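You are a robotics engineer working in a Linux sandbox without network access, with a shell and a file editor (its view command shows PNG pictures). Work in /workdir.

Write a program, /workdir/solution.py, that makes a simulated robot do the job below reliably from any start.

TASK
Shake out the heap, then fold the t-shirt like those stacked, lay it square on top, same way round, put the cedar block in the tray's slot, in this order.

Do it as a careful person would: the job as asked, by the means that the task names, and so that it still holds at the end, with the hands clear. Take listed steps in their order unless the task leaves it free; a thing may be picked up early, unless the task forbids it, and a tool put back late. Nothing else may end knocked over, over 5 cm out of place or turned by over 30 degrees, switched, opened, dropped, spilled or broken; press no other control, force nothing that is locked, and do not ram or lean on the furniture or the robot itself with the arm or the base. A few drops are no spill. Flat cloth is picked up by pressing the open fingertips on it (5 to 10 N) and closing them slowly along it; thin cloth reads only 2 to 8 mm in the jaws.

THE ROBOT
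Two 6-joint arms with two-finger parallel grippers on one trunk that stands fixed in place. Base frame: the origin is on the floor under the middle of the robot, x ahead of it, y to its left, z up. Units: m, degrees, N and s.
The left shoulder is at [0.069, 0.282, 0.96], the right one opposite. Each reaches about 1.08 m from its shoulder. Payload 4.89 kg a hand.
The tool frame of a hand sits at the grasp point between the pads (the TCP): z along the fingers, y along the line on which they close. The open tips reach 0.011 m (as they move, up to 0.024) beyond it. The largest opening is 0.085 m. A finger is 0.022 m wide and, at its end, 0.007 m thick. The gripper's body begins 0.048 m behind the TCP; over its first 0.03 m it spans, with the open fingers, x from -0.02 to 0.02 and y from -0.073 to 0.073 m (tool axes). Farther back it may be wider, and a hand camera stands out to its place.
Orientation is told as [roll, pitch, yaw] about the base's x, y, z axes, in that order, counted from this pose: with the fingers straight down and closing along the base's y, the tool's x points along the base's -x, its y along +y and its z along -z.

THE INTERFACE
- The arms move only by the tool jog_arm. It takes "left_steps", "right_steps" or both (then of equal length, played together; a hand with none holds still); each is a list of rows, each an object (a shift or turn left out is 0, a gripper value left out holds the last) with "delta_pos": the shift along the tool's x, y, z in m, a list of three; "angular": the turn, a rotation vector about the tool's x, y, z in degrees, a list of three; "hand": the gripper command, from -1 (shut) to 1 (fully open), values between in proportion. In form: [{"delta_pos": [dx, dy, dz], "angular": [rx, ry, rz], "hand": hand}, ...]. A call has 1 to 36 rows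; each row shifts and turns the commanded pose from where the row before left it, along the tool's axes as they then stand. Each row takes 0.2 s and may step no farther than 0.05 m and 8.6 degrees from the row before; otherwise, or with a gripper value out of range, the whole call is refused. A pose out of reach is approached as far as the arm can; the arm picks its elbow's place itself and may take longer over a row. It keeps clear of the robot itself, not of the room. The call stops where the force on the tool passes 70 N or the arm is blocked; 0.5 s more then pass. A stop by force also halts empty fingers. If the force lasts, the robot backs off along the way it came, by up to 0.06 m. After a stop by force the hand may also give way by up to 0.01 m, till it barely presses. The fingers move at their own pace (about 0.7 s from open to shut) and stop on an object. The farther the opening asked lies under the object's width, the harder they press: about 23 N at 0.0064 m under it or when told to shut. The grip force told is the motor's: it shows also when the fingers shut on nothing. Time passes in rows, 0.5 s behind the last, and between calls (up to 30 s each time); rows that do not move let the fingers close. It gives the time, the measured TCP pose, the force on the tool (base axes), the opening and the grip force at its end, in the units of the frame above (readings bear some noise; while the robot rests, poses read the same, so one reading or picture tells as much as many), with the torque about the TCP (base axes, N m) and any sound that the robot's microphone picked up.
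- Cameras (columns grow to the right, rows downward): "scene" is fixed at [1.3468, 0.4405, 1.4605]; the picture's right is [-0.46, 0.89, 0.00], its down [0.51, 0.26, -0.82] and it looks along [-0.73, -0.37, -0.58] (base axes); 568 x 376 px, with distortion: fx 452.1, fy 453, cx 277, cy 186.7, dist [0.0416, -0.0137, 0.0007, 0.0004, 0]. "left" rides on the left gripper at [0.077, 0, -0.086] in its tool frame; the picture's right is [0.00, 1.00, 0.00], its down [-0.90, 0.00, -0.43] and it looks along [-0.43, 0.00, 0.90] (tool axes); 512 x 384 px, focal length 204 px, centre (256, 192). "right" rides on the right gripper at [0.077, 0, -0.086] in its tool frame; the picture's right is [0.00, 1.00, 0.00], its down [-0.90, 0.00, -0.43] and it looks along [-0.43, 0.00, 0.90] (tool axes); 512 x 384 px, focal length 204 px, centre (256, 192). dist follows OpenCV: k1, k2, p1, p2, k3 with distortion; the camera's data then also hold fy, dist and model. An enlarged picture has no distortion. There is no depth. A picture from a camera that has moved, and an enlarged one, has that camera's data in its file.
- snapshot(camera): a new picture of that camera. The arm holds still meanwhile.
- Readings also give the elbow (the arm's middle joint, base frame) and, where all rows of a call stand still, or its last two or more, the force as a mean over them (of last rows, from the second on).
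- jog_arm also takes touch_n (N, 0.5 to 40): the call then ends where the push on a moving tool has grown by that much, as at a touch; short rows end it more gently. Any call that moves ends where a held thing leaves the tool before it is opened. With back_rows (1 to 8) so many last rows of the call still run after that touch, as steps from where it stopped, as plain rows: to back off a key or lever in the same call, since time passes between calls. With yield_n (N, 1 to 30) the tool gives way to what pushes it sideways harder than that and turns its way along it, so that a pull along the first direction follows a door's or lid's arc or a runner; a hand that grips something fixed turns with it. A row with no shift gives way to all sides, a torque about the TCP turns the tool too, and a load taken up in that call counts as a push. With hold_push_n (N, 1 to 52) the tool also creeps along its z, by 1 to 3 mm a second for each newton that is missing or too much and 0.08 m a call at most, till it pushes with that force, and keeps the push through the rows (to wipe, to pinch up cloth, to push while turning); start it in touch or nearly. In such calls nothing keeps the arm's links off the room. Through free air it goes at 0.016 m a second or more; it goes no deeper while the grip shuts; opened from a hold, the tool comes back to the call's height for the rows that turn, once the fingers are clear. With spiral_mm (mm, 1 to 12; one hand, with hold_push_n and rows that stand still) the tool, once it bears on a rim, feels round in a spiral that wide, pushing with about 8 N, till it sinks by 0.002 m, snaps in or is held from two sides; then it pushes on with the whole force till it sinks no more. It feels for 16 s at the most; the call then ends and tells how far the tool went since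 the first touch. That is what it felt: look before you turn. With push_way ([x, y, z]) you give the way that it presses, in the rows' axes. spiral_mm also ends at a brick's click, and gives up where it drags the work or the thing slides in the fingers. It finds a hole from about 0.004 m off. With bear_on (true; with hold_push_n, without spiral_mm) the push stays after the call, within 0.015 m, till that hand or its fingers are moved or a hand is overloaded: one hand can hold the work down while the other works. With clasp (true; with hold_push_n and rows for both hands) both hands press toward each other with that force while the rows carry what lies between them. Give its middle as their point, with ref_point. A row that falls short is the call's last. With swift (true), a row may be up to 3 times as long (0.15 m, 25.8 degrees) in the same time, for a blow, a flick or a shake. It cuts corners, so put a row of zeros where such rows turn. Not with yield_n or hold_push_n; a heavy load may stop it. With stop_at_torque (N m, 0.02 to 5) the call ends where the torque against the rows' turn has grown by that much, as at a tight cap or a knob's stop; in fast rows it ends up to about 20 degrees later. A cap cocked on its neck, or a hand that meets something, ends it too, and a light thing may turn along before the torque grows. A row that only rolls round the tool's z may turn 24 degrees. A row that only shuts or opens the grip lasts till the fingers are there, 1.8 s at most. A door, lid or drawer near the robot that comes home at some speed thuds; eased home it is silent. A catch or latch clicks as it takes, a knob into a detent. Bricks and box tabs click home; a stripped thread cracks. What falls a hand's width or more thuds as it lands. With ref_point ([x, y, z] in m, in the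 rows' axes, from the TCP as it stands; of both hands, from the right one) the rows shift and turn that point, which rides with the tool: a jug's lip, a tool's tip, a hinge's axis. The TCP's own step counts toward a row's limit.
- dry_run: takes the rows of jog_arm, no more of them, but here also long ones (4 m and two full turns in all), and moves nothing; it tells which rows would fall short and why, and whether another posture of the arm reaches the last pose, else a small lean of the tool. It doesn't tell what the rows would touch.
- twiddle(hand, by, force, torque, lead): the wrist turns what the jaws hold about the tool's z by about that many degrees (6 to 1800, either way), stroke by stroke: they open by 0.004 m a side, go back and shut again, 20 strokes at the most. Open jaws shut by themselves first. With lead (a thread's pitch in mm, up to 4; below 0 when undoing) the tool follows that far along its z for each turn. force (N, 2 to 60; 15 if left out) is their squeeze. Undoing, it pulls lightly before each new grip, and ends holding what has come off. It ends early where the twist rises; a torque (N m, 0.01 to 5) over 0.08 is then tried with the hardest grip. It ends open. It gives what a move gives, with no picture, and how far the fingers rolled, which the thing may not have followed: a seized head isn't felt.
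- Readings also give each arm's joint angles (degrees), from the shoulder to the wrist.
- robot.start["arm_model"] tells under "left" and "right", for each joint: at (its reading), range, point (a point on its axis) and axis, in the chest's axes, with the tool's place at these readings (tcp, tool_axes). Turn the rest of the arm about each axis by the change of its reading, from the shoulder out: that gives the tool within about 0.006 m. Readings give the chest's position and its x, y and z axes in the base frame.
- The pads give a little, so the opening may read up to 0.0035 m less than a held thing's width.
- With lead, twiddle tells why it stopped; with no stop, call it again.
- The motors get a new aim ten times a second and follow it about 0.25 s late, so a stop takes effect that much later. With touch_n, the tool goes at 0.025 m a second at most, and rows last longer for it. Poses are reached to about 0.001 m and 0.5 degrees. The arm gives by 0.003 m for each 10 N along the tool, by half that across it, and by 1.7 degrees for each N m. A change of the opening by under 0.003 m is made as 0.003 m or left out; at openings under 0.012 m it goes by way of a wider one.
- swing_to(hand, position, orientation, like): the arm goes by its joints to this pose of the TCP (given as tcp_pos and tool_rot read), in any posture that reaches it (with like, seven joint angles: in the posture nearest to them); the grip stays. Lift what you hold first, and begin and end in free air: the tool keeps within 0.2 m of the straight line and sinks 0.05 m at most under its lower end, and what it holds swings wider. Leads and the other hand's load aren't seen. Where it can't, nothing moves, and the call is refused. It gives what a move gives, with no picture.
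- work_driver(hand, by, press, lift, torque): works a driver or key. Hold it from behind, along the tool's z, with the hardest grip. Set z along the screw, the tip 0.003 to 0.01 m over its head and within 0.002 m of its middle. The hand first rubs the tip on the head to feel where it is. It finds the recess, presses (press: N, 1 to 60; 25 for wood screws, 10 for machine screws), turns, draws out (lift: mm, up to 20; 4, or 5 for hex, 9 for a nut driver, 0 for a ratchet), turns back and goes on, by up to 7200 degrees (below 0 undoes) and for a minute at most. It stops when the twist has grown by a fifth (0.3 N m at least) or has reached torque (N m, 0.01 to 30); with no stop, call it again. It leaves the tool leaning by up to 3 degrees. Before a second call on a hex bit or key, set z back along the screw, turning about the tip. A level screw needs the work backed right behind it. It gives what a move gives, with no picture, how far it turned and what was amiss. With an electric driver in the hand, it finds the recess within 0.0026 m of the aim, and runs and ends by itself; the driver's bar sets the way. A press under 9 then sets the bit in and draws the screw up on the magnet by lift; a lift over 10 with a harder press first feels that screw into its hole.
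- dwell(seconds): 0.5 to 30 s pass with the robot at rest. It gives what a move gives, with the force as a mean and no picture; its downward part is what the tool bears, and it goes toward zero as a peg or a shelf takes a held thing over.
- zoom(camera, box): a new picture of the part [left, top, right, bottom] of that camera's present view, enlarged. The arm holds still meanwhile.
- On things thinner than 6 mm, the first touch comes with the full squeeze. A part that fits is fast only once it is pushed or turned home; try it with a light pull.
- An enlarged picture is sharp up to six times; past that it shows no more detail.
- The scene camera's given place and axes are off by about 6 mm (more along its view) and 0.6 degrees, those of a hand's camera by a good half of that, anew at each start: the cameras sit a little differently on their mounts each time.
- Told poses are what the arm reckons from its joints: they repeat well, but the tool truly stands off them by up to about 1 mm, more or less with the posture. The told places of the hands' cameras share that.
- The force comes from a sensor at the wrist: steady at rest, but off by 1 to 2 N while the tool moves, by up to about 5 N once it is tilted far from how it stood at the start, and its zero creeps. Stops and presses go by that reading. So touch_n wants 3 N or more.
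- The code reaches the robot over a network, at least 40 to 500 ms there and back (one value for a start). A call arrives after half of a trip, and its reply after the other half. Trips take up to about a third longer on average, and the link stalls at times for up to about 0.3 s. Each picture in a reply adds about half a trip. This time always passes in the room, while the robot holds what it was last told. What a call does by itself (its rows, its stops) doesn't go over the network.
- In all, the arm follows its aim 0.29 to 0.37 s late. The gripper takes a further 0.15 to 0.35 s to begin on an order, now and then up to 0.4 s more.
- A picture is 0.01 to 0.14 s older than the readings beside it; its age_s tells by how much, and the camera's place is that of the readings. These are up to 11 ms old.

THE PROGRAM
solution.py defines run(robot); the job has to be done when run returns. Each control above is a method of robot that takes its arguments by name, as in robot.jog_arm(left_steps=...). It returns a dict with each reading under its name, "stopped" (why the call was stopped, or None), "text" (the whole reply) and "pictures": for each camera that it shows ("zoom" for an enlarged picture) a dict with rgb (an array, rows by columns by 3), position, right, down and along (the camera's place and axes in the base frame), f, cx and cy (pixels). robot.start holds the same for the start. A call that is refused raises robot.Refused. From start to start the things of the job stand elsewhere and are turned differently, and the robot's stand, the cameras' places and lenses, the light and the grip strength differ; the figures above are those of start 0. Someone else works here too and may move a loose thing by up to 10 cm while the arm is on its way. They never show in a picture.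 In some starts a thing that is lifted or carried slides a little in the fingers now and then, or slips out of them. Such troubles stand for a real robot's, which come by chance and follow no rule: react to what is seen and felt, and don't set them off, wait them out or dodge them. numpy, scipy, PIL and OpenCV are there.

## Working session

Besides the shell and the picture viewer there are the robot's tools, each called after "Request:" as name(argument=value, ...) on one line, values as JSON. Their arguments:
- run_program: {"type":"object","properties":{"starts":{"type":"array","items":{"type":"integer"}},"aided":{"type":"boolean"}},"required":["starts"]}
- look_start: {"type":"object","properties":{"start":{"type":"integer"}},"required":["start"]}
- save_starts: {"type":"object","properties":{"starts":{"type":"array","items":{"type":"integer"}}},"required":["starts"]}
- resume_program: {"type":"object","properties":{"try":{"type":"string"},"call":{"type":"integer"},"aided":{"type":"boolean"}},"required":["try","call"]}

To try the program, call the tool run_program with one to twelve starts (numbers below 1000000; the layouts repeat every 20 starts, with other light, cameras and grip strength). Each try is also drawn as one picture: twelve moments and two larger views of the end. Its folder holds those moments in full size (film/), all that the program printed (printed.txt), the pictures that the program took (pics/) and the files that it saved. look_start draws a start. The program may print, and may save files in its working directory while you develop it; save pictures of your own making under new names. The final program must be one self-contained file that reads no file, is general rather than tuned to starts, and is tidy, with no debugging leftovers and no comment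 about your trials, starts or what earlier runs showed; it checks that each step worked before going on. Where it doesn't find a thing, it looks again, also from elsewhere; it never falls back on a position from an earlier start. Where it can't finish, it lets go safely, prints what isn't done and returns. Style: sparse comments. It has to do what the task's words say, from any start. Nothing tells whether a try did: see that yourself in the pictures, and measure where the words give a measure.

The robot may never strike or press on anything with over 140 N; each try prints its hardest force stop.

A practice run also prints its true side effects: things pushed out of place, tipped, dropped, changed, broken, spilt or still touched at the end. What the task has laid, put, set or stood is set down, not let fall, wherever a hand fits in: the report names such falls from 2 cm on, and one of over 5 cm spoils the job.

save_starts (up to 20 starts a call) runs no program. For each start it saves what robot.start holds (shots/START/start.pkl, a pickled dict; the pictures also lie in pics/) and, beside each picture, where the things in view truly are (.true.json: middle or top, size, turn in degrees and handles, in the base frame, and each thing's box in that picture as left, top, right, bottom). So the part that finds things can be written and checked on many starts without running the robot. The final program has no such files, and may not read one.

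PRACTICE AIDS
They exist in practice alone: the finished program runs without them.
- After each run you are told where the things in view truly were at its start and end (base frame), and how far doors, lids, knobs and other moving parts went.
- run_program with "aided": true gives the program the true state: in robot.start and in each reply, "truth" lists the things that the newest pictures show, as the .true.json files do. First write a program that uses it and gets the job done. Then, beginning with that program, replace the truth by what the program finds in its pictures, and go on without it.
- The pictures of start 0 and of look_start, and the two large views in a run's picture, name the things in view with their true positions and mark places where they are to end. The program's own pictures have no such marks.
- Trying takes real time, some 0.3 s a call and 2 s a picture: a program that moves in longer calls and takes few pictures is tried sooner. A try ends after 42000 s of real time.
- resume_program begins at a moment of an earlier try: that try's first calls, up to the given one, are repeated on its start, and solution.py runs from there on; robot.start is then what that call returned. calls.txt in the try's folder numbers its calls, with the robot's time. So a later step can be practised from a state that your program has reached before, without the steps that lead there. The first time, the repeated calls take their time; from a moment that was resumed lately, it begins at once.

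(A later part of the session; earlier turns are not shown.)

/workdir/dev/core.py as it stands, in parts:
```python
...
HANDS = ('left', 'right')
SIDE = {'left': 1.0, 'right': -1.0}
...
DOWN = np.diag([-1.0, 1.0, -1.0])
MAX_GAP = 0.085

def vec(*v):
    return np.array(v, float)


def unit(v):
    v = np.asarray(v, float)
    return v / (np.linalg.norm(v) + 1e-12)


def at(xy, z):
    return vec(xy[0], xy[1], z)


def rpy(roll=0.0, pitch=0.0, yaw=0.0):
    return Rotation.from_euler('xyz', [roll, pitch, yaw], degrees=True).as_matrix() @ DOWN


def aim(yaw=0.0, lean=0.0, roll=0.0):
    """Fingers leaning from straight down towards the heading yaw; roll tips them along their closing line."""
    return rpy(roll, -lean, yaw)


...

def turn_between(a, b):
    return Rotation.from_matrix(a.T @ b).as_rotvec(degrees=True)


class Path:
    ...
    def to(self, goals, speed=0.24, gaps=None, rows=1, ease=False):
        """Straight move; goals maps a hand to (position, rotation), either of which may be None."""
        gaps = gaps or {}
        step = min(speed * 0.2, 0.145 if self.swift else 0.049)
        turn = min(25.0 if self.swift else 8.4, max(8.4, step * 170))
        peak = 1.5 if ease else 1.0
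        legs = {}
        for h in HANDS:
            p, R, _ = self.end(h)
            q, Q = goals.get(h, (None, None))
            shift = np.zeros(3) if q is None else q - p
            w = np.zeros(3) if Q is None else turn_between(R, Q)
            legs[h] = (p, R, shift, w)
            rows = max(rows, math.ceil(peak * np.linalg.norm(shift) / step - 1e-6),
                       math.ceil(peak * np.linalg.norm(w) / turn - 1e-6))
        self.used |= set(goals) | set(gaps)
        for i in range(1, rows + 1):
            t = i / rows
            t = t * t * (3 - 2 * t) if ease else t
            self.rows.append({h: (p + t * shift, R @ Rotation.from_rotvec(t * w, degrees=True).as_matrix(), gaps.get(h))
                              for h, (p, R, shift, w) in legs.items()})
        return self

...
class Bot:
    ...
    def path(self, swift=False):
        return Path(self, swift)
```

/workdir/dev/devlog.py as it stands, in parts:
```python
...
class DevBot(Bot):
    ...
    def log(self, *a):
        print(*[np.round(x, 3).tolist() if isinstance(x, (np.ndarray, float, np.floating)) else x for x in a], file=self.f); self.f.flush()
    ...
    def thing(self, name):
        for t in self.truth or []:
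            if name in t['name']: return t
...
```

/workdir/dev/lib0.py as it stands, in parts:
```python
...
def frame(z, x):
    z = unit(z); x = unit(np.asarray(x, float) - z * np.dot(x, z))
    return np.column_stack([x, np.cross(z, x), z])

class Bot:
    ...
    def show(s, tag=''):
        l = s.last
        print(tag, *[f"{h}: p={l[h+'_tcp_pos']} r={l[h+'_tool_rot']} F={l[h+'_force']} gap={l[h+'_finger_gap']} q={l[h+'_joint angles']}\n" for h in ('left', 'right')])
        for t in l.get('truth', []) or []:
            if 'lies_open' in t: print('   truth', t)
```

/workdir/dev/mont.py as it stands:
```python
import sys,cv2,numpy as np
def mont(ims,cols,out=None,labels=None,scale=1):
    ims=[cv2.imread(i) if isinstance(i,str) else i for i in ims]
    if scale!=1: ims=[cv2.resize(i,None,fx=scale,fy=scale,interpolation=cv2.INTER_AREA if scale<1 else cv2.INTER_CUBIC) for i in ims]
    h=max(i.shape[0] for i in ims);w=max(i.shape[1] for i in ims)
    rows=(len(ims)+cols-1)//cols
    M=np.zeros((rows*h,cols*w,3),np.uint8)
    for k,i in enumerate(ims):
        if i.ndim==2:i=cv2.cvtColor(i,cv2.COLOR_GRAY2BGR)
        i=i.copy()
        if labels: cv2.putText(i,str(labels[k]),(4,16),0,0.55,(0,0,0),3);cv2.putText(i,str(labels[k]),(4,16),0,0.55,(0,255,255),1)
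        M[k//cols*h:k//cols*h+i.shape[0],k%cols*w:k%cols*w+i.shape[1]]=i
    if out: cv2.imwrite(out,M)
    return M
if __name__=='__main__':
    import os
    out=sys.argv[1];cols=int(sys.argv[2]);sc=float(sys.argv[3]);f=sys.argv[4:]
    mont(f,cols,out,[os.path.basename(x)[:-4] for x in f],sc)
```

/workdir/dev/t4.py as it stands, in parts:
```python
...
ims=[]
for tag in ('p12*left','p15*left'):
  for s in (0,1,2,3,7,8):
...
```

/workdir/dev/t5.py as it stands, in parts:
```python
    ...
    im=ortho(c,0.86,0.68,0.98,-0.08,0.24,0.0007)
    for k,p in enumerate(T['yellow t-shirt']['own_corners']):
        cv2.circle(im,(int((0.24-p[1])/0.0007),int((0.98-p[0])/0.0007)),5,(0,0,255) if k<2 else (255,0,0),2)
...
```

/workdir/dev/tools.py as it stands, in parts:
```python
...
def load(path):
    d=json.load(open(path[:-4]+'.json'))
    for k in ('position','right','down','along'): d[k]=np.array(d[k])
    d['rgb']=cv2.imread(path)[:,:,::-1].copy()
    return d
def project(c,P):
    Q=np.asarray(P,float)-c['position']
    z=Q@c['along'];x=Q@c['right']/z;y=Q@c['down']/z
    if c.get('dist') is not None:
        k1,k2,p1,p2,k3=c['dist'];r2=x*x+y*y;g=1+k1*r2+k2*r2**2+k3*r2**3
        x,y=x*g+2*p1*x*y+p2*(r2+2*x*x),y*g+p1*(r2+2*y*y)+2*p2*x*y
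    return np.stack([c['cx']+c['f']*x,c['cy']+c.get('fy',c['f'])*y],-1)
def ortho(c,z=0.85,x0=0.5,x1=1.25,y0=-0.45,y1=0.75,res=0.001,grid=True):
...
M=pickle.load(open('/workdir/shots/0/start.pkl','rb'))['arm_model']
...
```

View /workdir/dev/a.png

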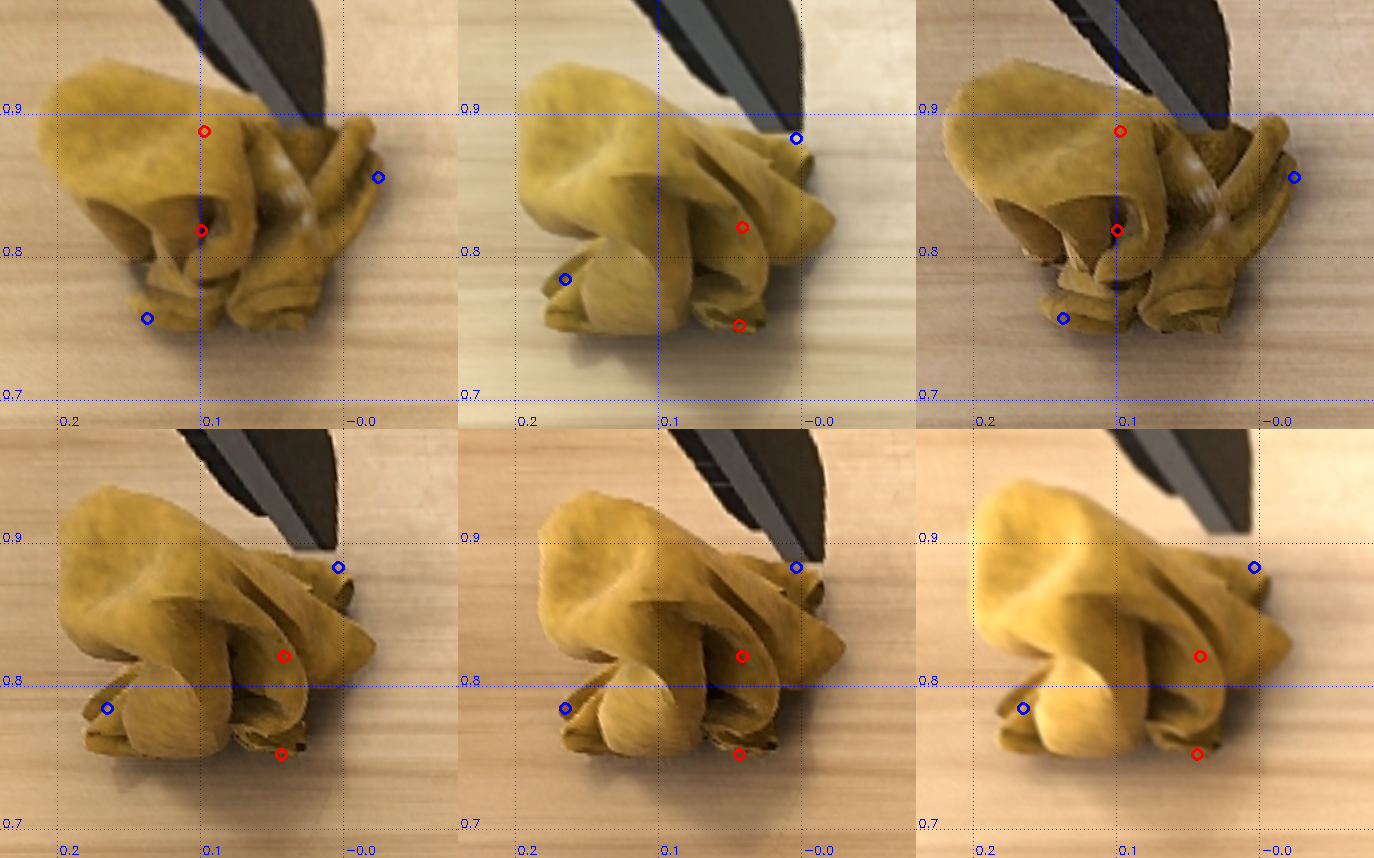

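```bash
cd /workdir; cat > dev/t6.py <<'E'
import sys; sys.path.insert(0,'/workdir/dev')
from tools import *
np.set_printoptions(precision=3,suppress=True,linewidth=150)
for h in ('left','right'):
    m=M[h]; print(h,{k:np.array(m[k]) for k in ('at','range')}); print(np.c_[np.array(m['point']),np.array(m['axis'])]); print(m['tcp'])
def chroma(rgb):
    L=np.log(cv2.GaussianBlur(rgb.astype(np.float32),(0,0),0.8)+4)
    return np.stack([L[...,0]-L[...,1],L[...,2]-L[...,1],L[...,1]],-1)
for s in range(12):
    T={}
    for t in json.load(open(f'shots/{s}/pics/000_scene.true.json'))['things']: T[t['name']]=t
    for f in ('002_left','003_right'):
        c=load(f'runs/004_start{s}/pics/{f}.png'); C=chroma(c['rgb'])
        def val(p,r=3):
            u,v=project(c,np.array(p)).astype(int); return np.median(C[v-r:v+r+1,u-r:u+r+1].reshape(-1,3),0)
        tb=np.median([val([x,y,0.85]) for x in (0.64,0.68,0.72) for y in ((0.2,0.25,0.28) if 'left' in f else (-0.35,-0.15,-0.05))],0)
        out=[tb, val([0.82,0.09,0.92],8)-tb]
        out.append(val([0.76,0.53,0.919],8)-tb if 'left' in f else val(T['cedar block']['centre'],1)-tb if 'cedar block' in T else 0)
        print(s,f[4],*out)
E
python3 dev/t6.py
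```

```text
left {'at': array([-3.65, -3.38,  0.  , 90.84, 87.48, 89.99, -3.63]), 'range': array([[-170.,  170.],
       [ -95.,  112.],
       [   0.,    0.],
       [   2.,  164.],
       [ -66.,  273.],
       [-170.,  170.],
       [-175.,  175.]])}
[[ 0.06   0.42   0.     0.     0.    -1.   ]
 [ 0.069  0.282  0.    -0.064  0.998  0.   ]
 [ 0.069  0.282  0.     0.     0.     0.   ]
 [ 0.035  0.411  0.424 -0.064  0.998  0.   ]
 [ 0.426  0.436  0.442  0.064 -0.998  0.   ]
 [ 0.434  0.31   0.442  0.998  0.064  0.   ]
 [ 0.534  0.316  0.342 -0.     0.     1.   ]]
[0.5343, 0.3159, 0.1996]
right {'at': array([ 7.7 , -2.01,  0.  , 93.61, 91.56, 89.96,  7.72]), 'range': array([[-170.,  170.],
       [ -95.,  112.],
       [   0.,    0.],
       [   2.,  164.],
       [ -66.,  273.],
       [-170.,  170.],
       [-175.,  175.]])}
[[ 0.06  -0.42   0.     0.     0.     1.   ]
 [ 0.042 -0.283  0.    -0.134  0.991  0.   ]
 [ 0.042 -0.283  0.     0.     0.     0.   ]
 [ 0.044 -0.415  0.425 -0.134  0.991  0.   ]
 [ 0.433 -0.363  0.414  0.134 -0.991  0.   ]
 [ 0.416 -0.237  0.414 -0.991 -0.134  0.001]
 [ 0.515 -0.223  0.314 -0.001  0.001 -1.   ]]
[0.5145, -0.2232, 0.1717]
0 l [ 0.192 -0.299  5.113] [ 0.105 -0.679 -0.285] [-0.434 -0.06  -0.123]
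0 r [ 0.162 -0.272  5.201] [ 0.075 -0.565 -0.195] [ 0.353  0.003 -0.565]
1 l [ 0.117 -0.232  5.115] [ 0.121 -0.671 -0.323] [-0.454 -0.076 -0.223]
1 r [ 0.096 -0.21   5.257] [ 0.07  -0.519 -0.13 ] [ 0.334  0.023 -0.573]
2 l [ 0.169 -0.235  5.122] [ 0.097 -0.641 -0.109] [-0.438 -0.055 -0.055]
2 r [ 0.151 -0.21   5.093] [ 0.077 -0.567 -0.233] [ 0.351  0.026 -0.577]
3 l [ 0.227 -0.334  5.098] [ 0.099 -0.655 -0.416] [-0.444 -0.057 -0.17 ]
3 r [ 0.237 -0.321  5.078] [ 0.077 -0.569 -0.108] [ 0.362  0.015 -0.553]
4 l [ 0.172 -0.261  5.335] [ 0.074 -0.589 -0.264] [-0.414 -0.051 -0.179]
4 r [ 0.145 -0.265  5.411] [ 0.122 -0.555 -0.257] [ 0.364  0.002 -0.517]
5 l [ 0.191 -0.319  5.167] [ 0.109 -0.695 -0.013] [-0.408 -0.078 -0.062]
5 r [ 0.118 -0.259  5.297] [ 0.064 -0.561 -0.194] [ 0.328  0.019 -0.526]
6 l [ 0.186 -0.295  5.1  ] [ 0.106 -0.672 -0.289] [-0.45  -0.068 -0.105]
6 r [ 0.169 -0.28   5.261] [ 0.065 -0.544 -0.192] [ 0.341 -0.002 -0.546]
7 l [ 0.154 -0.257  5.091] [ 0.113 -0.678 -0.298] [-0.444 -0.075 -0.175]
7 r [ 0.185 -0.288  5.149] [ 0.078 -0.573 -0.194] [ 0.346  0.027 -0.565]
8 l [ 0.199 -0.329  5.048] [ 0.049 -0.576  0.102] [-0.451 -0.035 -0.048]
8 r [ 0.217 -0.33   5.105] [ 0.046 -0.454  0.01 ] [ 0.356  0.019 -0.541]
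9 l [ 0.191 -0.3    5.085] [ 0.112 -0.685 -0.381] [-0.436 -0.061 -0.136]
9 r [ 0.196 -0.301  5.046] [ 0.069 -0.587 -0.203] [ 0.341  0.011 -0.556]
10 l [ 0.183 -0.266  5.247] [ 0.033 -0.543  0.077] [-0.398 -0.063  0.007]
10 r [ 0.183 -0.275  5.315] [ 0.081 -0.601 -0.108] [ 0.356 -0.002 -0.54 ]
11 l [ 0.207 -0.326  5.113] [ 0.078 -0.627 -0.203] [-0.441 -0.063 -0.105]
11 r [ 0.146 -0.275  5.18 ] [ 0.077 -0.602 -0.187] [ 0.335 -0.002 -0.542]
```

```bash
cd /workdir; cat > dev/see.py <<'E'


class Plan:
    """A picture redrawn from above on a level plane; rows run along x, columns along y."""

    def __init__(self, pic, z, low=(0.4, -0.6), high=(1.12, 0.85), res=0.002):
        self.low, self.res, self.eye = vec(*low), res, vec(*pic['position'])
        self.xy = np.stack(np.meshgrid(*(np.arange(a, b, res) for a, b in zip(low, high)), indexing='ij'), -1)
        rays = np.dstack([self.xy, np.full(self.xy.shape[:2], z)]) - self.eye
        depth = np.maximum(rays @ vec(*pic['along']), 1e-3)
        u = pic['cx'] - 0.5 + pic['f'] * (rays @ vec(*pic['right'])) / depth
        v = pic['cy'] - 0.5 + pic['f'] * (rays @ vec(*pic['down'])) / depth
        rgb = pic['rgb'].astype(np.float32)
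        logs = np.log(cv2.remap(rgb, u.astype(np.float32), v.astype(np.float32), cv2.INTER_LINEAR,
                                borderMode=cv2.BORDER_REPLICATE) + 4)
        self.seen = (u > 0) & (v > 0) & (u < rgb.shape[1] - 1) & (v < rgb.shape[0] - 1)
        self.light = logs[..., 1]
        hue = cv2.GaussianBlur(logs[..., ::2] - logs[..., 1:2], (0, 0), 0.8)
        bright = self.seen & (self.light >= np.median(self.light[self.seen]))
        self.tint = hue - np.median(hue[bright], axis=0)
        self.seen &= self.light > np.median(self.light[bright]) - 1.1

    def read(self, image, points):
        cells = np.moveaxis((np.asarray(points) - self.low) / self.res, -1, 0)
        return ndimage.map_coordinates(image, cells, order=1, mode='nearest')

    def share(self, tint):
        """How much of this tint each cell has: 0 on the bare table, 1 on the thing."""
        return self.tint @ tint / (tint @ tint)

    def like(self, tint):
        share = self.share(tint)
        stray = np.linalg.norm(self.tint - share[..., None] * tint, axis=-1)
        return (share > 0.5) & (stray < 0.1 + 0.3 * share * np.linalg.norm(tint))

    def patches(self, mask, least):
        mask = ndimage.binary_fill_holes(ndimage.binary_opening(mask, iterations=2))
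        labels, count = ndimage.label(mask)
        sizes = np.bincount(labels.ravel())[1:] * self.res ** 2
        return [Patch(self, labels == k + 1) for k in np.argsort(-sizes) if sizes[k] >= least]


class Patch:
    """One connected region of a plan."""

    def __init__(self, plan, mask):
        self.plan, self.mask = plan, mask
        self.points = plan.xy[mask]
        self.area = len(self.points) * plan.res ** 2
        self.middle = self.points.mean(0)
        self.tint = np.median(plan.tint[mask], axis=0)
        rim = max(cv2.findContours(mask.astype(np.uint8), cv2.RETR_EXTERNAL, cv2.CHAIN_APPROX_NONE)[0], key=len)
        self.rim = plan.low + rim[:, 0, ::-1] * plan.res
        self._field = None

    def outside(self, points):
        """Signed distance from the outline, negative within."""
        if self._field is None:
            self._field = signed_distance(self.mask) * self.plan.res
        return lookup(self._field, (points - self.plan.low) / self.plan.res)

    def box(self):
        """Middle, size and turn of the rectangle that fits best; the turn lies within 45 degrees of x."""
        def fit(turn):
            low, high = np.percentile(self.rim @ axes(turn), [8, 92], axis=0)
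            local = self.rim @ axes(turn)
            return np.minimum(np.abs(np.maximum(low - local, local - high).max(1)), 0.008).mean(), low, high

        turn = min(np.arange(-45, 45, 0.5), key=lambda t: fit(t)[0])
        _, low, high = fit(turn)
        return axes(turn) @ (low + high) / 2, high - low + self.plan.res, turn

    def ends(self):
        hull = cv2.convexHull(self.rim.astype(np.float32))[:, 0].astype(float)
        spans = np.linalg.norm(hull[:, None] - hull[None], axis=-1)
        return [hull[k] for k in np.unravel_index(spans.argmax(), spans.shape)]

    def inward(self, tip, depth):
        """A point that lies so far inside a tip of the outline."""
        near = self.points[np.linalg.norm(self.points - tip, axis=1) < 0.04]
        return tip + depth * unit(near.mean(0) - tip)


def signed_distance(mask):
    return np.where(mask, 0.5 - ndimage.distance_transform_edt(mask), ndimage.distance_transform_edt(~mask) - 0.5)


def lookup(field, cells):
    i = np.clip(cells[..., 0] + 0.5, 0, field.shape[0] - 1).astype(int)
    j = np.clip(cells[..., 1] + 0.5, 0, field.shape[1] - 1).astype(int)
    return field[i, j]


def level_height(pics, low, high, heights):
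    """The height at which two views of a region agree best."""
    def agreement(z):
        plans = [Plan(p, z, low, high, 0.004) for p in pics]
        seen = plans[0].seen & plans[1].seen
        a, b = ((cv2.GaussianBlur(p.light, (0, 0), 1) - cv2.GaussianBlur(p.light, (0, 0), 4))[seen] for p in plans)
        a, b = np.clip(a, -0.04, 0.04), np.clip(b, -0.04, 0.04)
        return a @ b / (np.linalg.norm(a) * np.linalg.norm(b) + 1e-9)

    return max(heights, key=agreement)


class Tee:
    """The flat shirt's outline in its own frame: down from the top of the collar, and across."""
    LENGTH, HALF = 0.385, 0.141
    SIDE_LINE = np.array([(0.02, 0), (0.015, 0.028), (0, 0.047), (0.041, 0.122), (0.107, 0.227), (0.178, 0.171),
                          (0.162, HALF), (LENGTH, HALF), (LENGTH, 0)])
    OUTLINE = np.vstack([SIDE_LINE, SIDE_LINE[-2:0:-1] * (1, -1)])
    MIDDLE = vec(0.19, 0)
    CORNER, RES = vec(-0.2, -0.4), 0.002

    def __init__(self):
        mask = np.zeros((400, 400), np.uint8)
        cv2.fillPoly(mask, [np.round((self.OUTLINE - self.CORNER)[:, ::-1] / self.RES * 16).astype(np.int32)], 1, shift=4)
        self.field = signed_distance(mask > 0) * self.RES + self.RES / 2
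        legs = zip(self.OUTLINE, np.roll(self.OUTLINE, -1, 0))
        self.rim = np.vstack([np.linspace(a, b, 1 + int(np.linalg.norm(b - a) / 0.03), endpoint=False) for a, b in legs])
        self.weight = np.where(np.abs(self.rim[:, 1]) > self.HALF + 0.005, 0.3, 1.0)

    def outside(self, local):
        return lookup(self.field, (local - self.CORNER) / self.RES)

    def misfit(self, patch, rim, guesses):
        """guesses: rows of middle x, y, turn, and a fold line as its normal's angle and its offset from the patch's middle."""
        x, y, turn, angle, offset = (guesses[:, k, None] for k in range(5))
        c, s = np.cos(turn), np.sin(turn)
        normal = np.stack([np.cos(angle), np.sin(angle)], -1)

        def beyond(p):
            return ((p - patch.middle) * normal).sum(-1) - offset

        def local(p):
            dx, dy = p[..., 0] - x, p[..., 1] - y
            return np.stack([c * dx + s * dy, c * dy - s * dx], -1) + self.MIDDLE

        past = beyond(rim[None])
        mirrored = rim - 2 * (past[..., None] - 0.005) * normal
        seen = np.maximum(np.minimum(self.outside(local(rim[None])), self.outside(local(mirrored))), past)
        u, v = (self.rim - self.MIDDLE).T
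        own = np.stack([x + c * u - s * v, y + s * u + c * v], -1)
        past = beyond(own)
        own = own - (np.maximum(past, 0) + np.maximum(past - 0.01, 0))[..., None] * normal
        return (np.minimum(np.abs(seen), 0.025).mean(1)
                + np.clip(patch.outside(own), 0, 0.025) @ self.weight / self.weight.sum())

    def fit(self, patch):
        """The best way to explain a patch as this shirt, flat or folded once."""
        rng = np.random.default_rng(0)
        coarse, fine = (patch.rim[np.linspace(0, len(patch.rim) - 1, n).astype(int)] for n in (40, 120))
        hull = cv2.approxPolyDP(cv2.convexHull(patch.rim.astype(np.float32)), 0.012, True)[:, 0]
        folds = [(0.0, 1.0)]
        for a, b in zip(hull, np.roll(hull, -1, 0)):
            if np.linalg.norm(b - a) > 0.16:
                normal = unit([b[1] - a[1], a[0] - b[0]])
                normal *= np.sign((a - patch.middle) @ normal)
                folds.append((math.atan2(normal[1], normal[0]), (a - patch.middle) @ normal))
        steps = np.arange(-0.12, 0.121, 0.02)
        grid = np.stack(np.meshgrid(steps, steps, np.radians(np.arange(0, 360, 10))), -1).reshape(-1, 3) + at(patch.middle, 0)
        results = []
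        for fold in folds:
            guesses = np.hstack([grid, np.tile(fold, (len(grid), 1))])
            costs = self.misfit(patch, coarse, guesses)
            for _ in range(3):
                best, spread = guesses[costs.argmin()], vec(0.012, 0.012, 0.08, 0.04, 0.008)
                costs[np.cos(guesses[:, 2] - best[2]) > 0.9] = 1
                for _ in range(10):
                    tries = best + spread * rng.standard_normal((80, 5))
                    best = tries[np.argsort(self.misfit(patch, fine, tries))[:8]].mean(0)
                    spread = spread * 0.72
                cost = self.misfit(patch, fine, best[None])[0]
                results.append((cost + (0.0008 if fold[1] < 1 else 0), cost, best))
        _, cost, best = min(results, key=lambda r: r[0])
        return Lie(self, patch, best, cost)


class Lie:
    """How the shirt lies: its frame on the table and the one fold that it may have."""

    def __init__(self, tee, patch, guess, misfit):
        self.tee, self.patch, self.misfit = tee, patch, misfit
        self.frame = axes(math.degrees(guess[2]))
        self.origin = guess[:2] - self.frame @ tee.MIDDLE
        self.normal = vec(math.cos(guess[3]), math.sin(guess[3]))
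        self.offset = guess[4] + patch.middle @ self.normal
        self.flat = self.past(self.origin + tee.OUTLINE @ self.frame.T).max() < 0.02

    def past(self, points):
        return points @ self.normal - self.offset

    def mirror(self, points):
        return points - 2 * (self.past(points)[..., None] - 0.005) * self.normal

    def place(self, own):
        """Where points of the shirt's own frame lie."""
        points = self.origin + np.asarray(own) @ self.frame.T
        return np.where(self.past(points)[..., None] > 0.005, self.mirror(points), points)

    def own(self, points):
        return (points - self.origin) @ self.frame

    def free(self, own):
        """Whether this point of the outline lies where it should, with no other part over or under it."""
        point = self.place(own)
        twin = max(self.tee.outside(self.own(p)) for p in (point, self.mirror(point)))
        return twin > 0.012 and self.past(point) < -0.03 and abs(self.patch.outside(point)) < 0.016
E
python3 - <<'E'
import re
s=open('/workdir/dev/core.py').read()
if 'def axes' not in s:
    s=s.replace('''def rpy(''','''def axes(turn):
    """Columns: the x and y axes of a frame on the table that is turned by so many degrees."""
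    c, s = math.cos(math.radians(turn)), math.sin(math.radians(turn))
    return np.array([[c, -s], [s, c]])


def heading(v):
    return math.degrees(math.atan2(v[1], v[0]))


def rpy(''',1)
    open('/workdir/dev/core.py','w').write(s)
E
cat > dev/lib.py <<'E'
import sys,time; sys.path.insert(0,'/workdir/dev')
from tools import *
exec(open('/workdir/dev/core.py').read()+open('/workdir/dev/see.py').read())
np.set_printoptions(precision=3,suppress=True,linewidth=170)
YEL=vec(0.085,-0.62)
class Draw:
    def __init__(s,c,z=0.855,x0=0.53,x1=1.1,y0=-0.3,y1=0.42,res=0.0015):
        s.im=ortho(c,z,x0,x1,y0,y1,res); s.k=(x1,y1,res)
    def px(s,p): x1,y1,r=s.k; p=np.asarray(p); return np.round(np.stack([(y1-p[...,1])/r,(x1-p[...,0])/r],-1)).astype(np.int32)
    def line(s,P,col,closed=True): cv2.polylines(s.im,[s.px(P)],closed,col,1,cv2.LINE_AA)
    def dot(s,p,col,r=4): cv2.circle(s.im,tuple(int(v) for v in s.px(p)),r,col,1,cv2.LINE_AA)
    def text(s,t,k=0): cv2.putText(s.im,t,(30,30+16*k),0,0.5,(0,0,0),3);cv2.putText(s.im,t,(30,30+16*k),0,0.5,(255,255,255),1)
    def lie(s,L):
        O=L.tee.OUTLINE; P=np.vstack([np.linspace(a,b,10) for a,b in zip(O,np.roll(O,-1,0))]); s.line(L.place(P),(255,0,0))
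        for o in ((0.04,0.12),(0.04,-0.12),(0.385,0.141),(0.385,-0.141)): s.dot(L.place(o),(0,160,0) if L.free(o) else (0,0,255),6)
E
cat > dev/t7.py <<'E'
from lib import *
tee=Tee(); ims=[]
for tag in ('p12*left','p15*left'):
  for s in (1,2,3,7,8):
    c=load(glob.glob(f'/workdir/runs/005_start{s}/{tag}.png')[0]); t=time.process_time()
    P=Plan(c,0.855); pa=P.patches(P.like(YEL),0.005)[0]; L=tee.fit(pa)
    d=Draw(c); d.line(pa.rim,(0,255,255)); d.lie(L); d.text('%d misfit %.1f area %.3f t %.1f'%(s,L.misfit*1000,pa.area,time.process_time()-t))
    for p in c['truth']['own_corners']+[c['truth']['neck']]: d.dot(p[:2],(255,0,255),2)
    ims.append(d.im)
mont(ims,4,'/workdir/dev/a.png')
E
cd dev; python3 t7.py
```

```text
(no output)
```

View /workdir/dev/a.png

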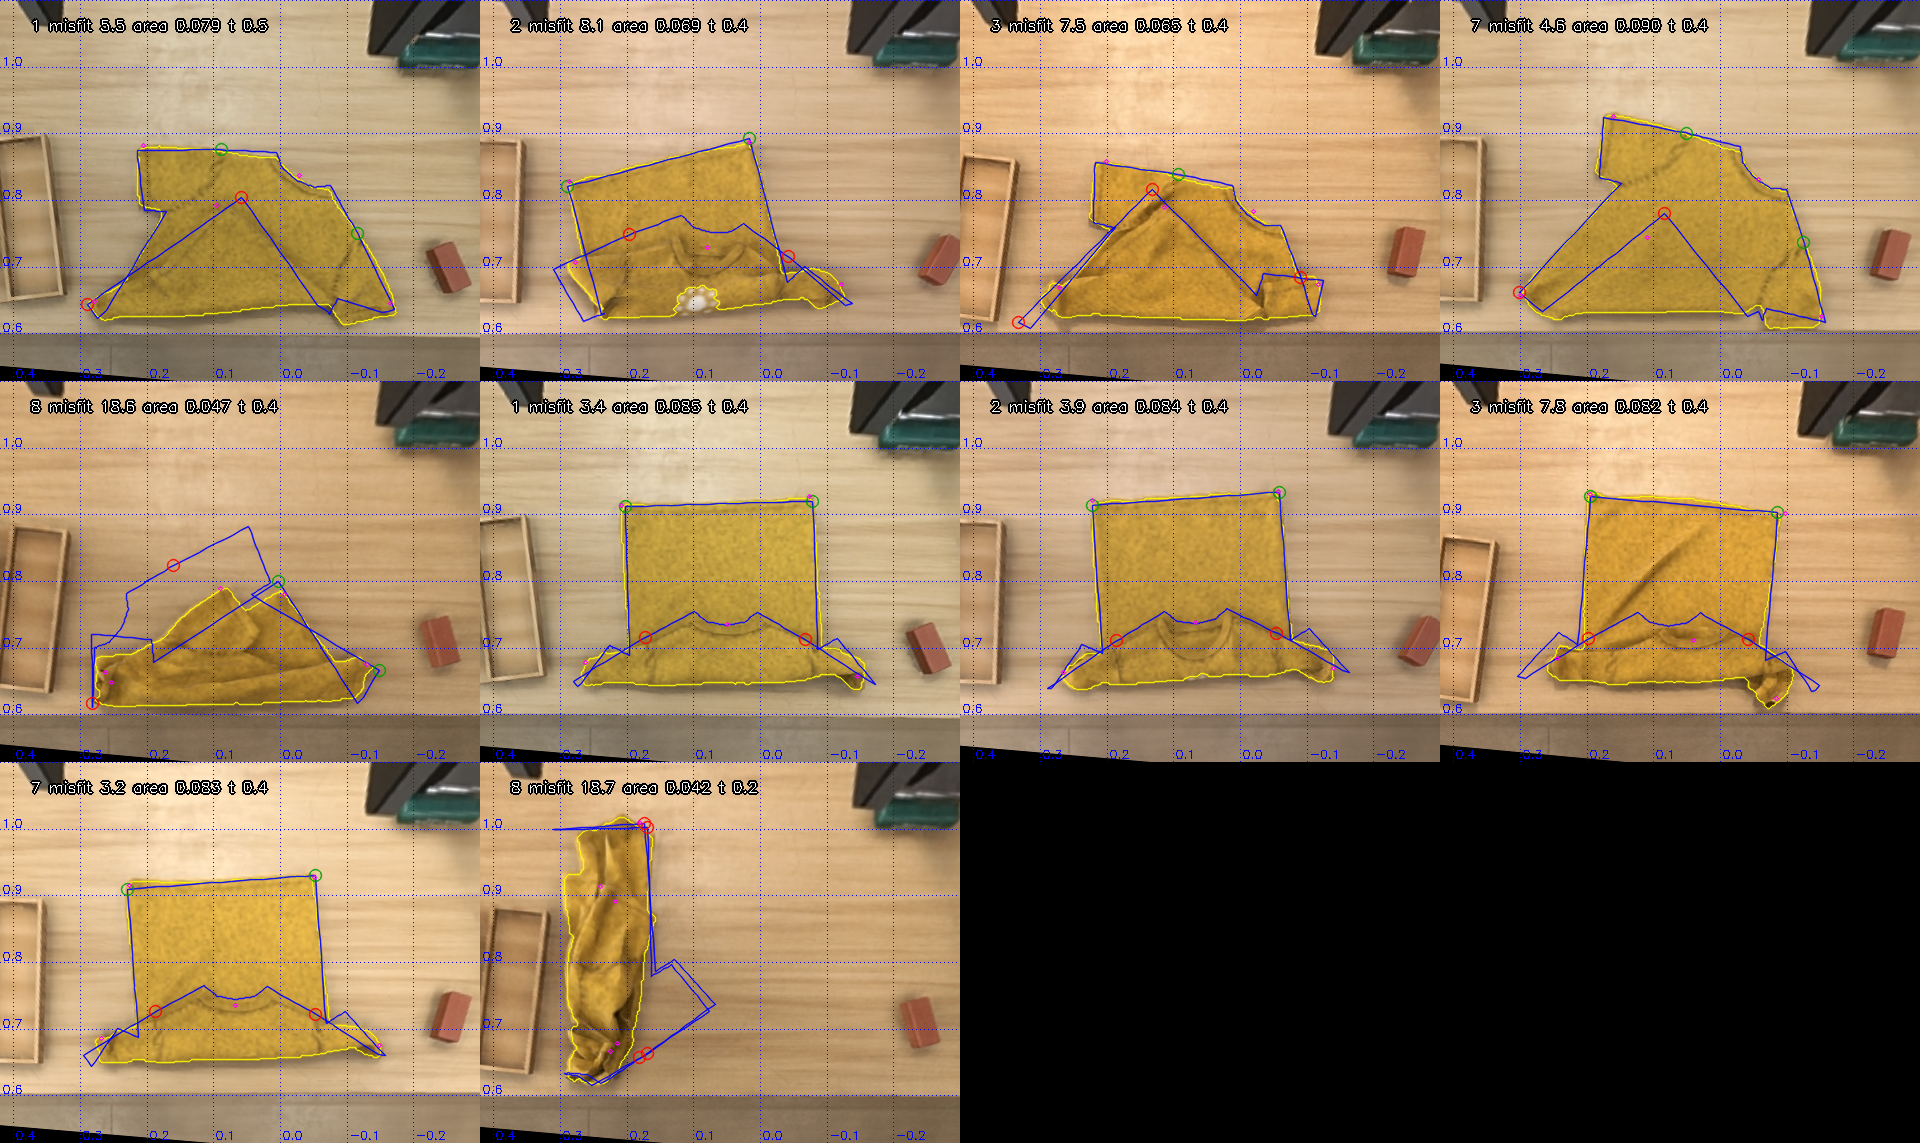

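```bash
cd /workdir/dev; cat >> see.py <<'E'


def table_edge(plan, y_range):
    """Where along x the floor gives way to the table."""
    columns = (plan.xy[0, :, 1] > y_range[0]) & (plan.xy[0, :, 1] < y_range[1])
    cues = np.dstack([plan.light, 2 * plan.tint])[:, columns]
    steps = np.linalg.norm(np.median(cues[6:] - cues[:-6], axis=1), axis=-1)
    rows = plan.xy[3:-3, 0, 0]
    return rows[np.argmax(ndimage.gaussian_filter1d(steps, 1.5) * (rows < 0.72))]


def find_slot(plan, middle, turn):
    """The walled slot beside the pile: its middle, its turn and how clearly its walls show."""
    half = SLOT / 2 + WALL / 2
    along, across = np.linspace(-0.9, 0.9, 25) * half[0], np.linspace(-0.7, 0.7, 6) * half[1]
    sides = [(np.c_[along, np.full(25, s * half[1])], vec(0, s), 1.0) for s in (1, -1)]
    sides += [(np.c_[np.full(6, s * half[0]), across], vec(s, 0), 0.5) for s in (1, -1)]

    def contrast(centres, angle):
        frame, total = axes(angle), 0
        for line, out, weight in sides:
            top, inner, outer = (plan.read(plan.light, centres[:, None] + (line + d * out) @ frame.T) for d in (0, -0.006, 0.006))
            total = total + weight * np.clip(2 * top - inner - outer, -0.3, 0.4).mean(1)
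        return total / 3

    offsets = np.array([(u, s * v) for s in (1, -1) for u in np.arange(-0.024, 0.025, 0.003) for v in np.arange(0.125, 0.18, 0.002)])
    centres = middle + offsets @ axes(turn).T
    scores = {angle: contrast(centres, angle) for angle in turn + np.arange(-7, 7.1, 1)}
    angle = max(scores, key=lambda a: scores[a].max())
    return centres[scores[angle].argmax()], angle, scores[angle].max()


def find_block(plan):
    """Middle and heading of the small red-brown block, or None."""
    mask = (plan.tint[..., 0] > 0.18) & (np.abs(plan.tint[..., 1]) < 0.2) & plan.seen
    found = []
    for patch in plan.patches(mask, 0.0012):
        middle, size, turn = patch.box()
        error = np.abs(np.sort(size)[::-1] - BLOCK[:2]).sum()
        if error < 0.03 and patch.area > 0.75 * size.prod():
            found.append((error, middle, turn + (90 if size[1] > size[0] else 0)))
    return min(found, key=lambda f: f[0])[1:] if found else None
E
sed -i 's/^MAX_GAP = 0.085/MAX_GAP = 0.085\nSLOT, WALL = np.array([0.224, 0.068]), 0.006\nBLOCK = np.array([0.07, 0.032, 0.02])/' core.py
cat > t8.py <<'E'
from lib import *
ims=[]
for s in range(12):
    R=f'/workdir/runs/004_start{s}/pics/'
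    l,r,l0,r0=(load(R+n+'.png') for n in ('002_left','003_right','000_left','000_right'))
    T={}
    for f in glob.glob(f'/workdir/shots/{s}/pics/*.true.json'):
        for t in json.load(open(f))['things']: T[t['name']]=t
    t0=time.process_time()
    z=level_height([l,r],(0.62,-0.1),(0.9,0.45),np.arange(0.7,1.0,0.005)); 
    P=Plan(r,0.85); e=table_edge(P,(-0.3,0.2)); e2=table_edge(Plan(l,0.85),(0.1,0.6))
    b=find_block(Plan(r,0.865)); tb=T.get('cedar block')
    P=Plan(l,0.915,(0.55,0.25),(1.0,0.8)); pile=P.patches(P.like(vec(-0.44,-0.06)),0.01)[0]; m,sz,tu=pile.box()
    zs=level_height([l,l0],m-0.11,m+0.11,np.arange(0.86,1.0,0.005))
    Q=Plan(l,0.868,(0.55,0.2),(1.0,0.8),0.001); sl=find_slot(Q,m,tu); ts=T["tray's slot"]; g=T.get('folded green t-shirt')
    print(s,'z %.3f pilez %.3f edge %.3f %.3f'%(z,zs,e,e2),'block',(b[0]-tb['centre'][:2],round((b[1]-tb['yaw'])%180-90,1)) if b and tb else b,'pile',(m-g['centre'][:2],tu-g['yaw']-90) if g else '',sz,'slot',sl[0]-ts['top'][:2],round(sl[1]-ts['yaw']-90,1),round(sl[2],2),'%.1fs'%(time.process_time()-t0))
    d=Draw(l,0.868,0.6,0.93,0.3,0.7,0.001); d.line(sl[0]+(np.array([(1,1),(1,-1),(-1,-1),(-1,1)])*(SLOT/2+0.003))@axes(sl[1]).T,(255,0,0)); ims.append(d.im)
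mont(ims,4,'/workdir/dev/a.png')
E
python3 t8.py
```

```text
0 z 0.845 pilez 0.915 edge 0.602 0.604 block (array([-0.   ,  0.003]), np.float64(0.5)) pile (array([-0.002, -0.002]), np.float64(1.0)) [0.18  0.166] slot [0.003 0.004] 0.0 0.39 0.4s
1 z 0.855 pilez 0.905 edge 0.598 0.598 block (array([-0.004, -0.002]), np.float64(0.0)) pile  [0.181 0.165] slot [0.009 0.   ] -0.5 0.28 0.4s
2 z 0.850 pilez 0.915 edge 0.600 0.600 block (array([-0.002,  0.004]), np.float64(0.0)) pile  [0.181 0.165] slot [-0.002  0.001] 1.0 0.29 0.4s
3 z 0.845 pilez 0.910 edge 0.606 0.602 block (array([ 0.002, -0.001]), np.float64(0.5)) pile (array([-0.004,  0.001]), np.float64(0.0)) [0.18  0.164] slot [-0.015  0.007] 0.0 0.31 0.4s
4 z 0.845 pilez 0.910 edge 0.600 0.602 block (array([-0.002,  0.001]), np.float64(0.0)) pile  [0.178 0.162] slot [0.001 0.002] 0.5 0.38 0.4s
5 z 0.845 pilez 0.910 edge 0.598 0.604 block (array([-0.005, -0.001]), np.float64(-1.0)) pile (array([ 0.   , -0.002]), np.float64(-1.0)) [0.182 0.167] slot [-0.025 -0.001] 0.0 0.29 0.4s
6 z 0.850 pilez 0.915 edge 0.606 0.604 block (array([0.004, 0.001]), np.float64(-0.5)) pile  [0.182 0.165] slot [ 0.004 -0.001] 0.0 0.3 0.4s
7 z 0.855 pilez 0.910 edge 0.602 0.604 block (array([-0.001,  0.   ]), np.float64(0.5)) pile  [0.182 0.165] slot [0.01  0.001] 0.5 0.27 0.4s
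8 z 0.845 pilez 0.905 edge 0.604 0.600 block (array([ 0.   , -0.003]), np.float64(-1.0)) pile (array([-0.004, -0.001]), np.float64(0.0)) [0.183 0.166] slot [-0.021  0.003] -1.0 0.28 0.4s
9 z 0.850 pilez 0.910 edge 0.600 0.600 block (array([-0.002, -0.001]), np.float64(-0.5)) pile  [0.18  0.164] slot [-0.002  0.002] 1.0 0.36 0.4s
10 z 0.850 pilez 0.905 edge 0.600 0.610 block (array([-0.001, -0.002]), np.float64(1.0)) pile (array([-0.001, -0.007]), np.float64(0.5)) [0.173 0.158] slot [0.005 0.001] -0.5 0.4 0.4s
11 z 0.850 pilez 1.000 edge 0.600 0.606 block (array([-0.002, -0.002]), np.float64(-0.5)) pile (array([ 0.001, -0.003]), np.float64(-3.0)) [0.178 0.162] slot [0.005 0.001] -1.0 0.39 0.4s
```

View /workdir/dev/a.png

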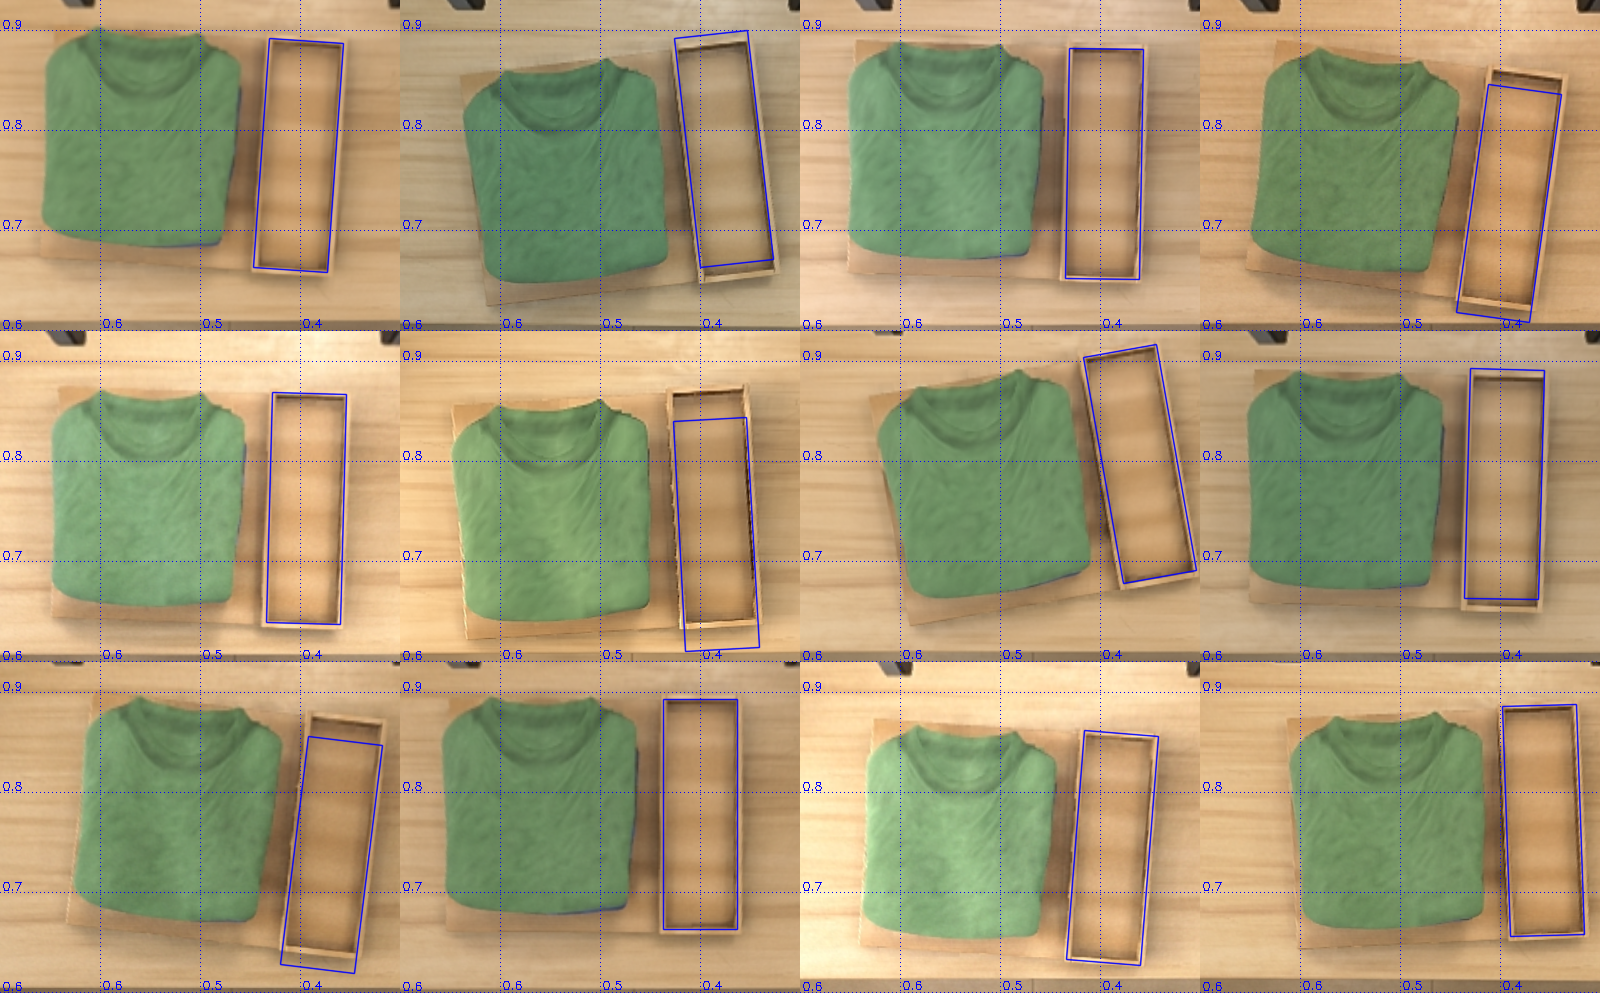

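```bash
cd /workdir/dev; sed -i 's/np.array(\[0.224, 0.068\]), 0.006/np.array([0.228, 0.068]), 0.006/' core.py; python3 - <<'E'
s=open('core.py').read()
s=s.replace('''def turn_between(''','''def clip_pose(hand, tilt, lean):
    """Jaws closing along x like a clip on an edge; the hand leans outwards and its fingers tilt ahead."""
    return Rotation.from_euler('y', -tilt, degrees=True).as_matrix() @ aim(-90 * SIDE[hand], lean)


def reaches(hand, position, R):
    """Whether the arm gets to this pose with some bend left in its elbow."""
    wrist = position - 0.242 * R[:, 2] - vec(0.06, 0.42 * SIDE[hand], 0.96)
    ahead = math.sqrt(wrist[0] ** 2 + wrist[1] ** 2 - 0.127 ** 2)
    swing = math.atan2(wrist[1], wrist[0]) + SIDE[hand] * math.atan2(0.127, ahead)
    forward = vec(math.cos(swing), math.sin(swing), 0)
    link = 0.1 * unit(np.cross(R[:, 2], np.cross(vec(0, 0, 1), forward)))
    return math.hypot(ahead - link @ forward, wrist[2] - link[2]) < 0.806


def turn_between(''',1)
open('core.py','w').write(s)
E
python3 t8.py | sed 's/block.*slot/slot/'; cat > t9.py <<'E'
from lib import *
rng=np.random.default_rng(0)
for h in HANDS:
    A=Arm(h); out=[]
    for k in range(25):
        R=clip_pose(h,rng.uniform(-10,65),rng.uniform(0,25)) if k%2 else aim(-SIDE[h]*rng.uniform(0,60),rng.uniform(0,45))
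        p=vec(0.6,SIDE[h]*rng.uniform(-0.25,0.2),rng.uniform(0.87,1.3))
        if not reaches(h,p,R): continue
        while reaches(h,p+[0.002,0,0],R): p[0]+=0.002
        q,e=A.ik(p-[0.15,0,0],R); q,e=A.ik(p,R,q,100); out.append(round(q[2]) if e<1e-3 else -1)
    print(h,out)
def maxx(h,y,z,R):
    p=vec(0.4,y,z)
    while reaches(h,p+[0.002,0,0],R): p[0]+=0.002
    return round(p[0],3)
print('shoulder lay start', [(t,l,maxx('right',-0.06,1.2,clip_pose('right',t,l))) for t in (50,60,70,80) for l in (0,10,20)])
print('pile lay start', [(t,l,maxx('right',0.286,1.13,clip_pose('right',t,l))) for t in (40,50,60,70) for l in (20,30,40)])
print('hem', [(y,l,maxx('right',-0.01,0.875,aim(y,l))) for y in (20,45,60,75,90) for l in (30,40)])
print('hem flap', [(y,l,maxx('right',0.01,0.89,aim(y,l))) for y in (0,10,20) for l in (30,35,40)])
print('sleeve', [(y,l,maxx('right',0.24,0.875,aim(y,l))) for y in (0,20,40) for l in (20,30,40)])
E
python3 t9.py
```

```text
0 z 0.845 pilez 0.915 edge 0.602 0.604 slot [0.003 0.004] 0.0 0.39 0.4s
1 z 0.855 pilez 0.905 edge 0.598 0.598 slot [-0.    -0.001] -0.5 0.39 0.4s
2 z 0.850 pilez 0.915 edge 0.600 0.600 slot [0.001 0.001] 1.0 0.4 0.4s
3 z 0.845 pilez 0.910 edge 0.606 0.602 slot [0.003 0.005] 0.0 0.39 0.4s
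4 z 0.845 pilez 0.910 edge 0.600 0.602 slot [0.001 0.002] 0.5 0.39 0.4s
5 z 0.845 pilez 0.910 edge 0.598 0.604 slot [0.005 0.001] 0.0 0.34 0.4s
6 z 0.850 pilez 0.915 edge 0.606 0.604 slot [ 0.004 -0.001] 0.0 0.4 0.4s
7 z 0.855 pilez 0.910 edge 0.602 0.604 slot [0.004 0.001] 0.5 0.37 0.4s
8 z 0.845 pilez 0.905 edge 0.604 0.600 slot [0.    0.001] -1.0 0.39 0.4s
9 z 0.850 pilez 0.910 edge 0.600 0.600 slot [-0.002  0.002] 1.0 0.38 0.4s
10 z 0.850 pilez 0.905 edge 0.600 0.610 slot [0.005 0.001] -0.5 0.35 0.4s
11 z 0.850 pilez 1.000 edge 0.600 0.606 slot [0.005 0.001] -1.0 0.4 0.4s
left [20, 21, 20, 21, 20, 21, 21, 20, 20, 21, 21, 21, 20, 20, 20, 20, 20, 20, 20, 20, 20, 20, 21, 20, 20]
right [20, 20, 21, 21, 21, 21, 20, 21, 20, 20, 21, 20, 21, 20, 21, 20, 20, 20, 20, 20, 21, 20, 21, 20, 21]
shoulder lay start [(50, 0, np.float64(0.976)), (50, 10, np.float64(0.992)), (50, 20, np.float64(1.002)), (60, 0, np.float64(1.004)), (60, 10, np.float64(1.018)), (60, 20, np.float64(1.026)), (70, 0, np.float64(1.022)), (70, 10, np.float64(1.036)), (70, 20, np.float64(1.042)), (80, 0, np.float64(1.026)), (80, 10, np.float64(1.04)), (80, 20, np.float64(1.046))]
pile lay start [(40, 20, np.float64(0.768)), (40, 30, np.float64(0.798)), (40, 40, np.float64(0.816)), (50, 20, np.float64(0.798)), (50, 30, np.float64(0.822)), (50, 40, np.float64(0.836)), (60, 20, np.float64(0.82)), (60, 30, np.float64(0.84)), (60, 40, np.float64(0.85)), (70, 20, np.float64(0.828)), (70, 30, np.float64(0.848)), (70, 40, np.float64(0.856))]
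hem [(20, 30, np.float64(0.992)), (20, 40, np.float64(1.022)), (45, 30, np.float64(0.984)), (45, 40, np.float64(1.014)), (60, 30, np.float64(0.97)), (60, 40, np.float64(0.996)), (75, 30, np.float64(0.948)), (75, 40, np.float64(0.968)), (90, 30, np.float64(0.918)), (90, 40, np.float64(0.932))]
hem flap [(0, 30, np.float64(0.968)), (0, 35, np.float64(0.984)), (0, 40, np.float64(0.996)), (10, 30, np.float64(0.976)), (10, 35, np.float64(0.992)), (10, 40, np.float64(1.006)), (20, 30, np.float64(0.98)), (20, 35, np.float64(0.998)), (20, 40, np.float64(1.012))]
sleeve [(0, 20, np.float64(0.758)), (0, 30, np.float64(0.794)), (0, 40, np.float64(0.822)), (20, 20, np.float64(0.78)), (20, 30, np.float64(0.824)), (20, 40, np.float64(0.858)), (40, 20, np.float64(0.79)), (40, 30, np.float64(0.836)), (40, 40, np.float64(0.872))]
```

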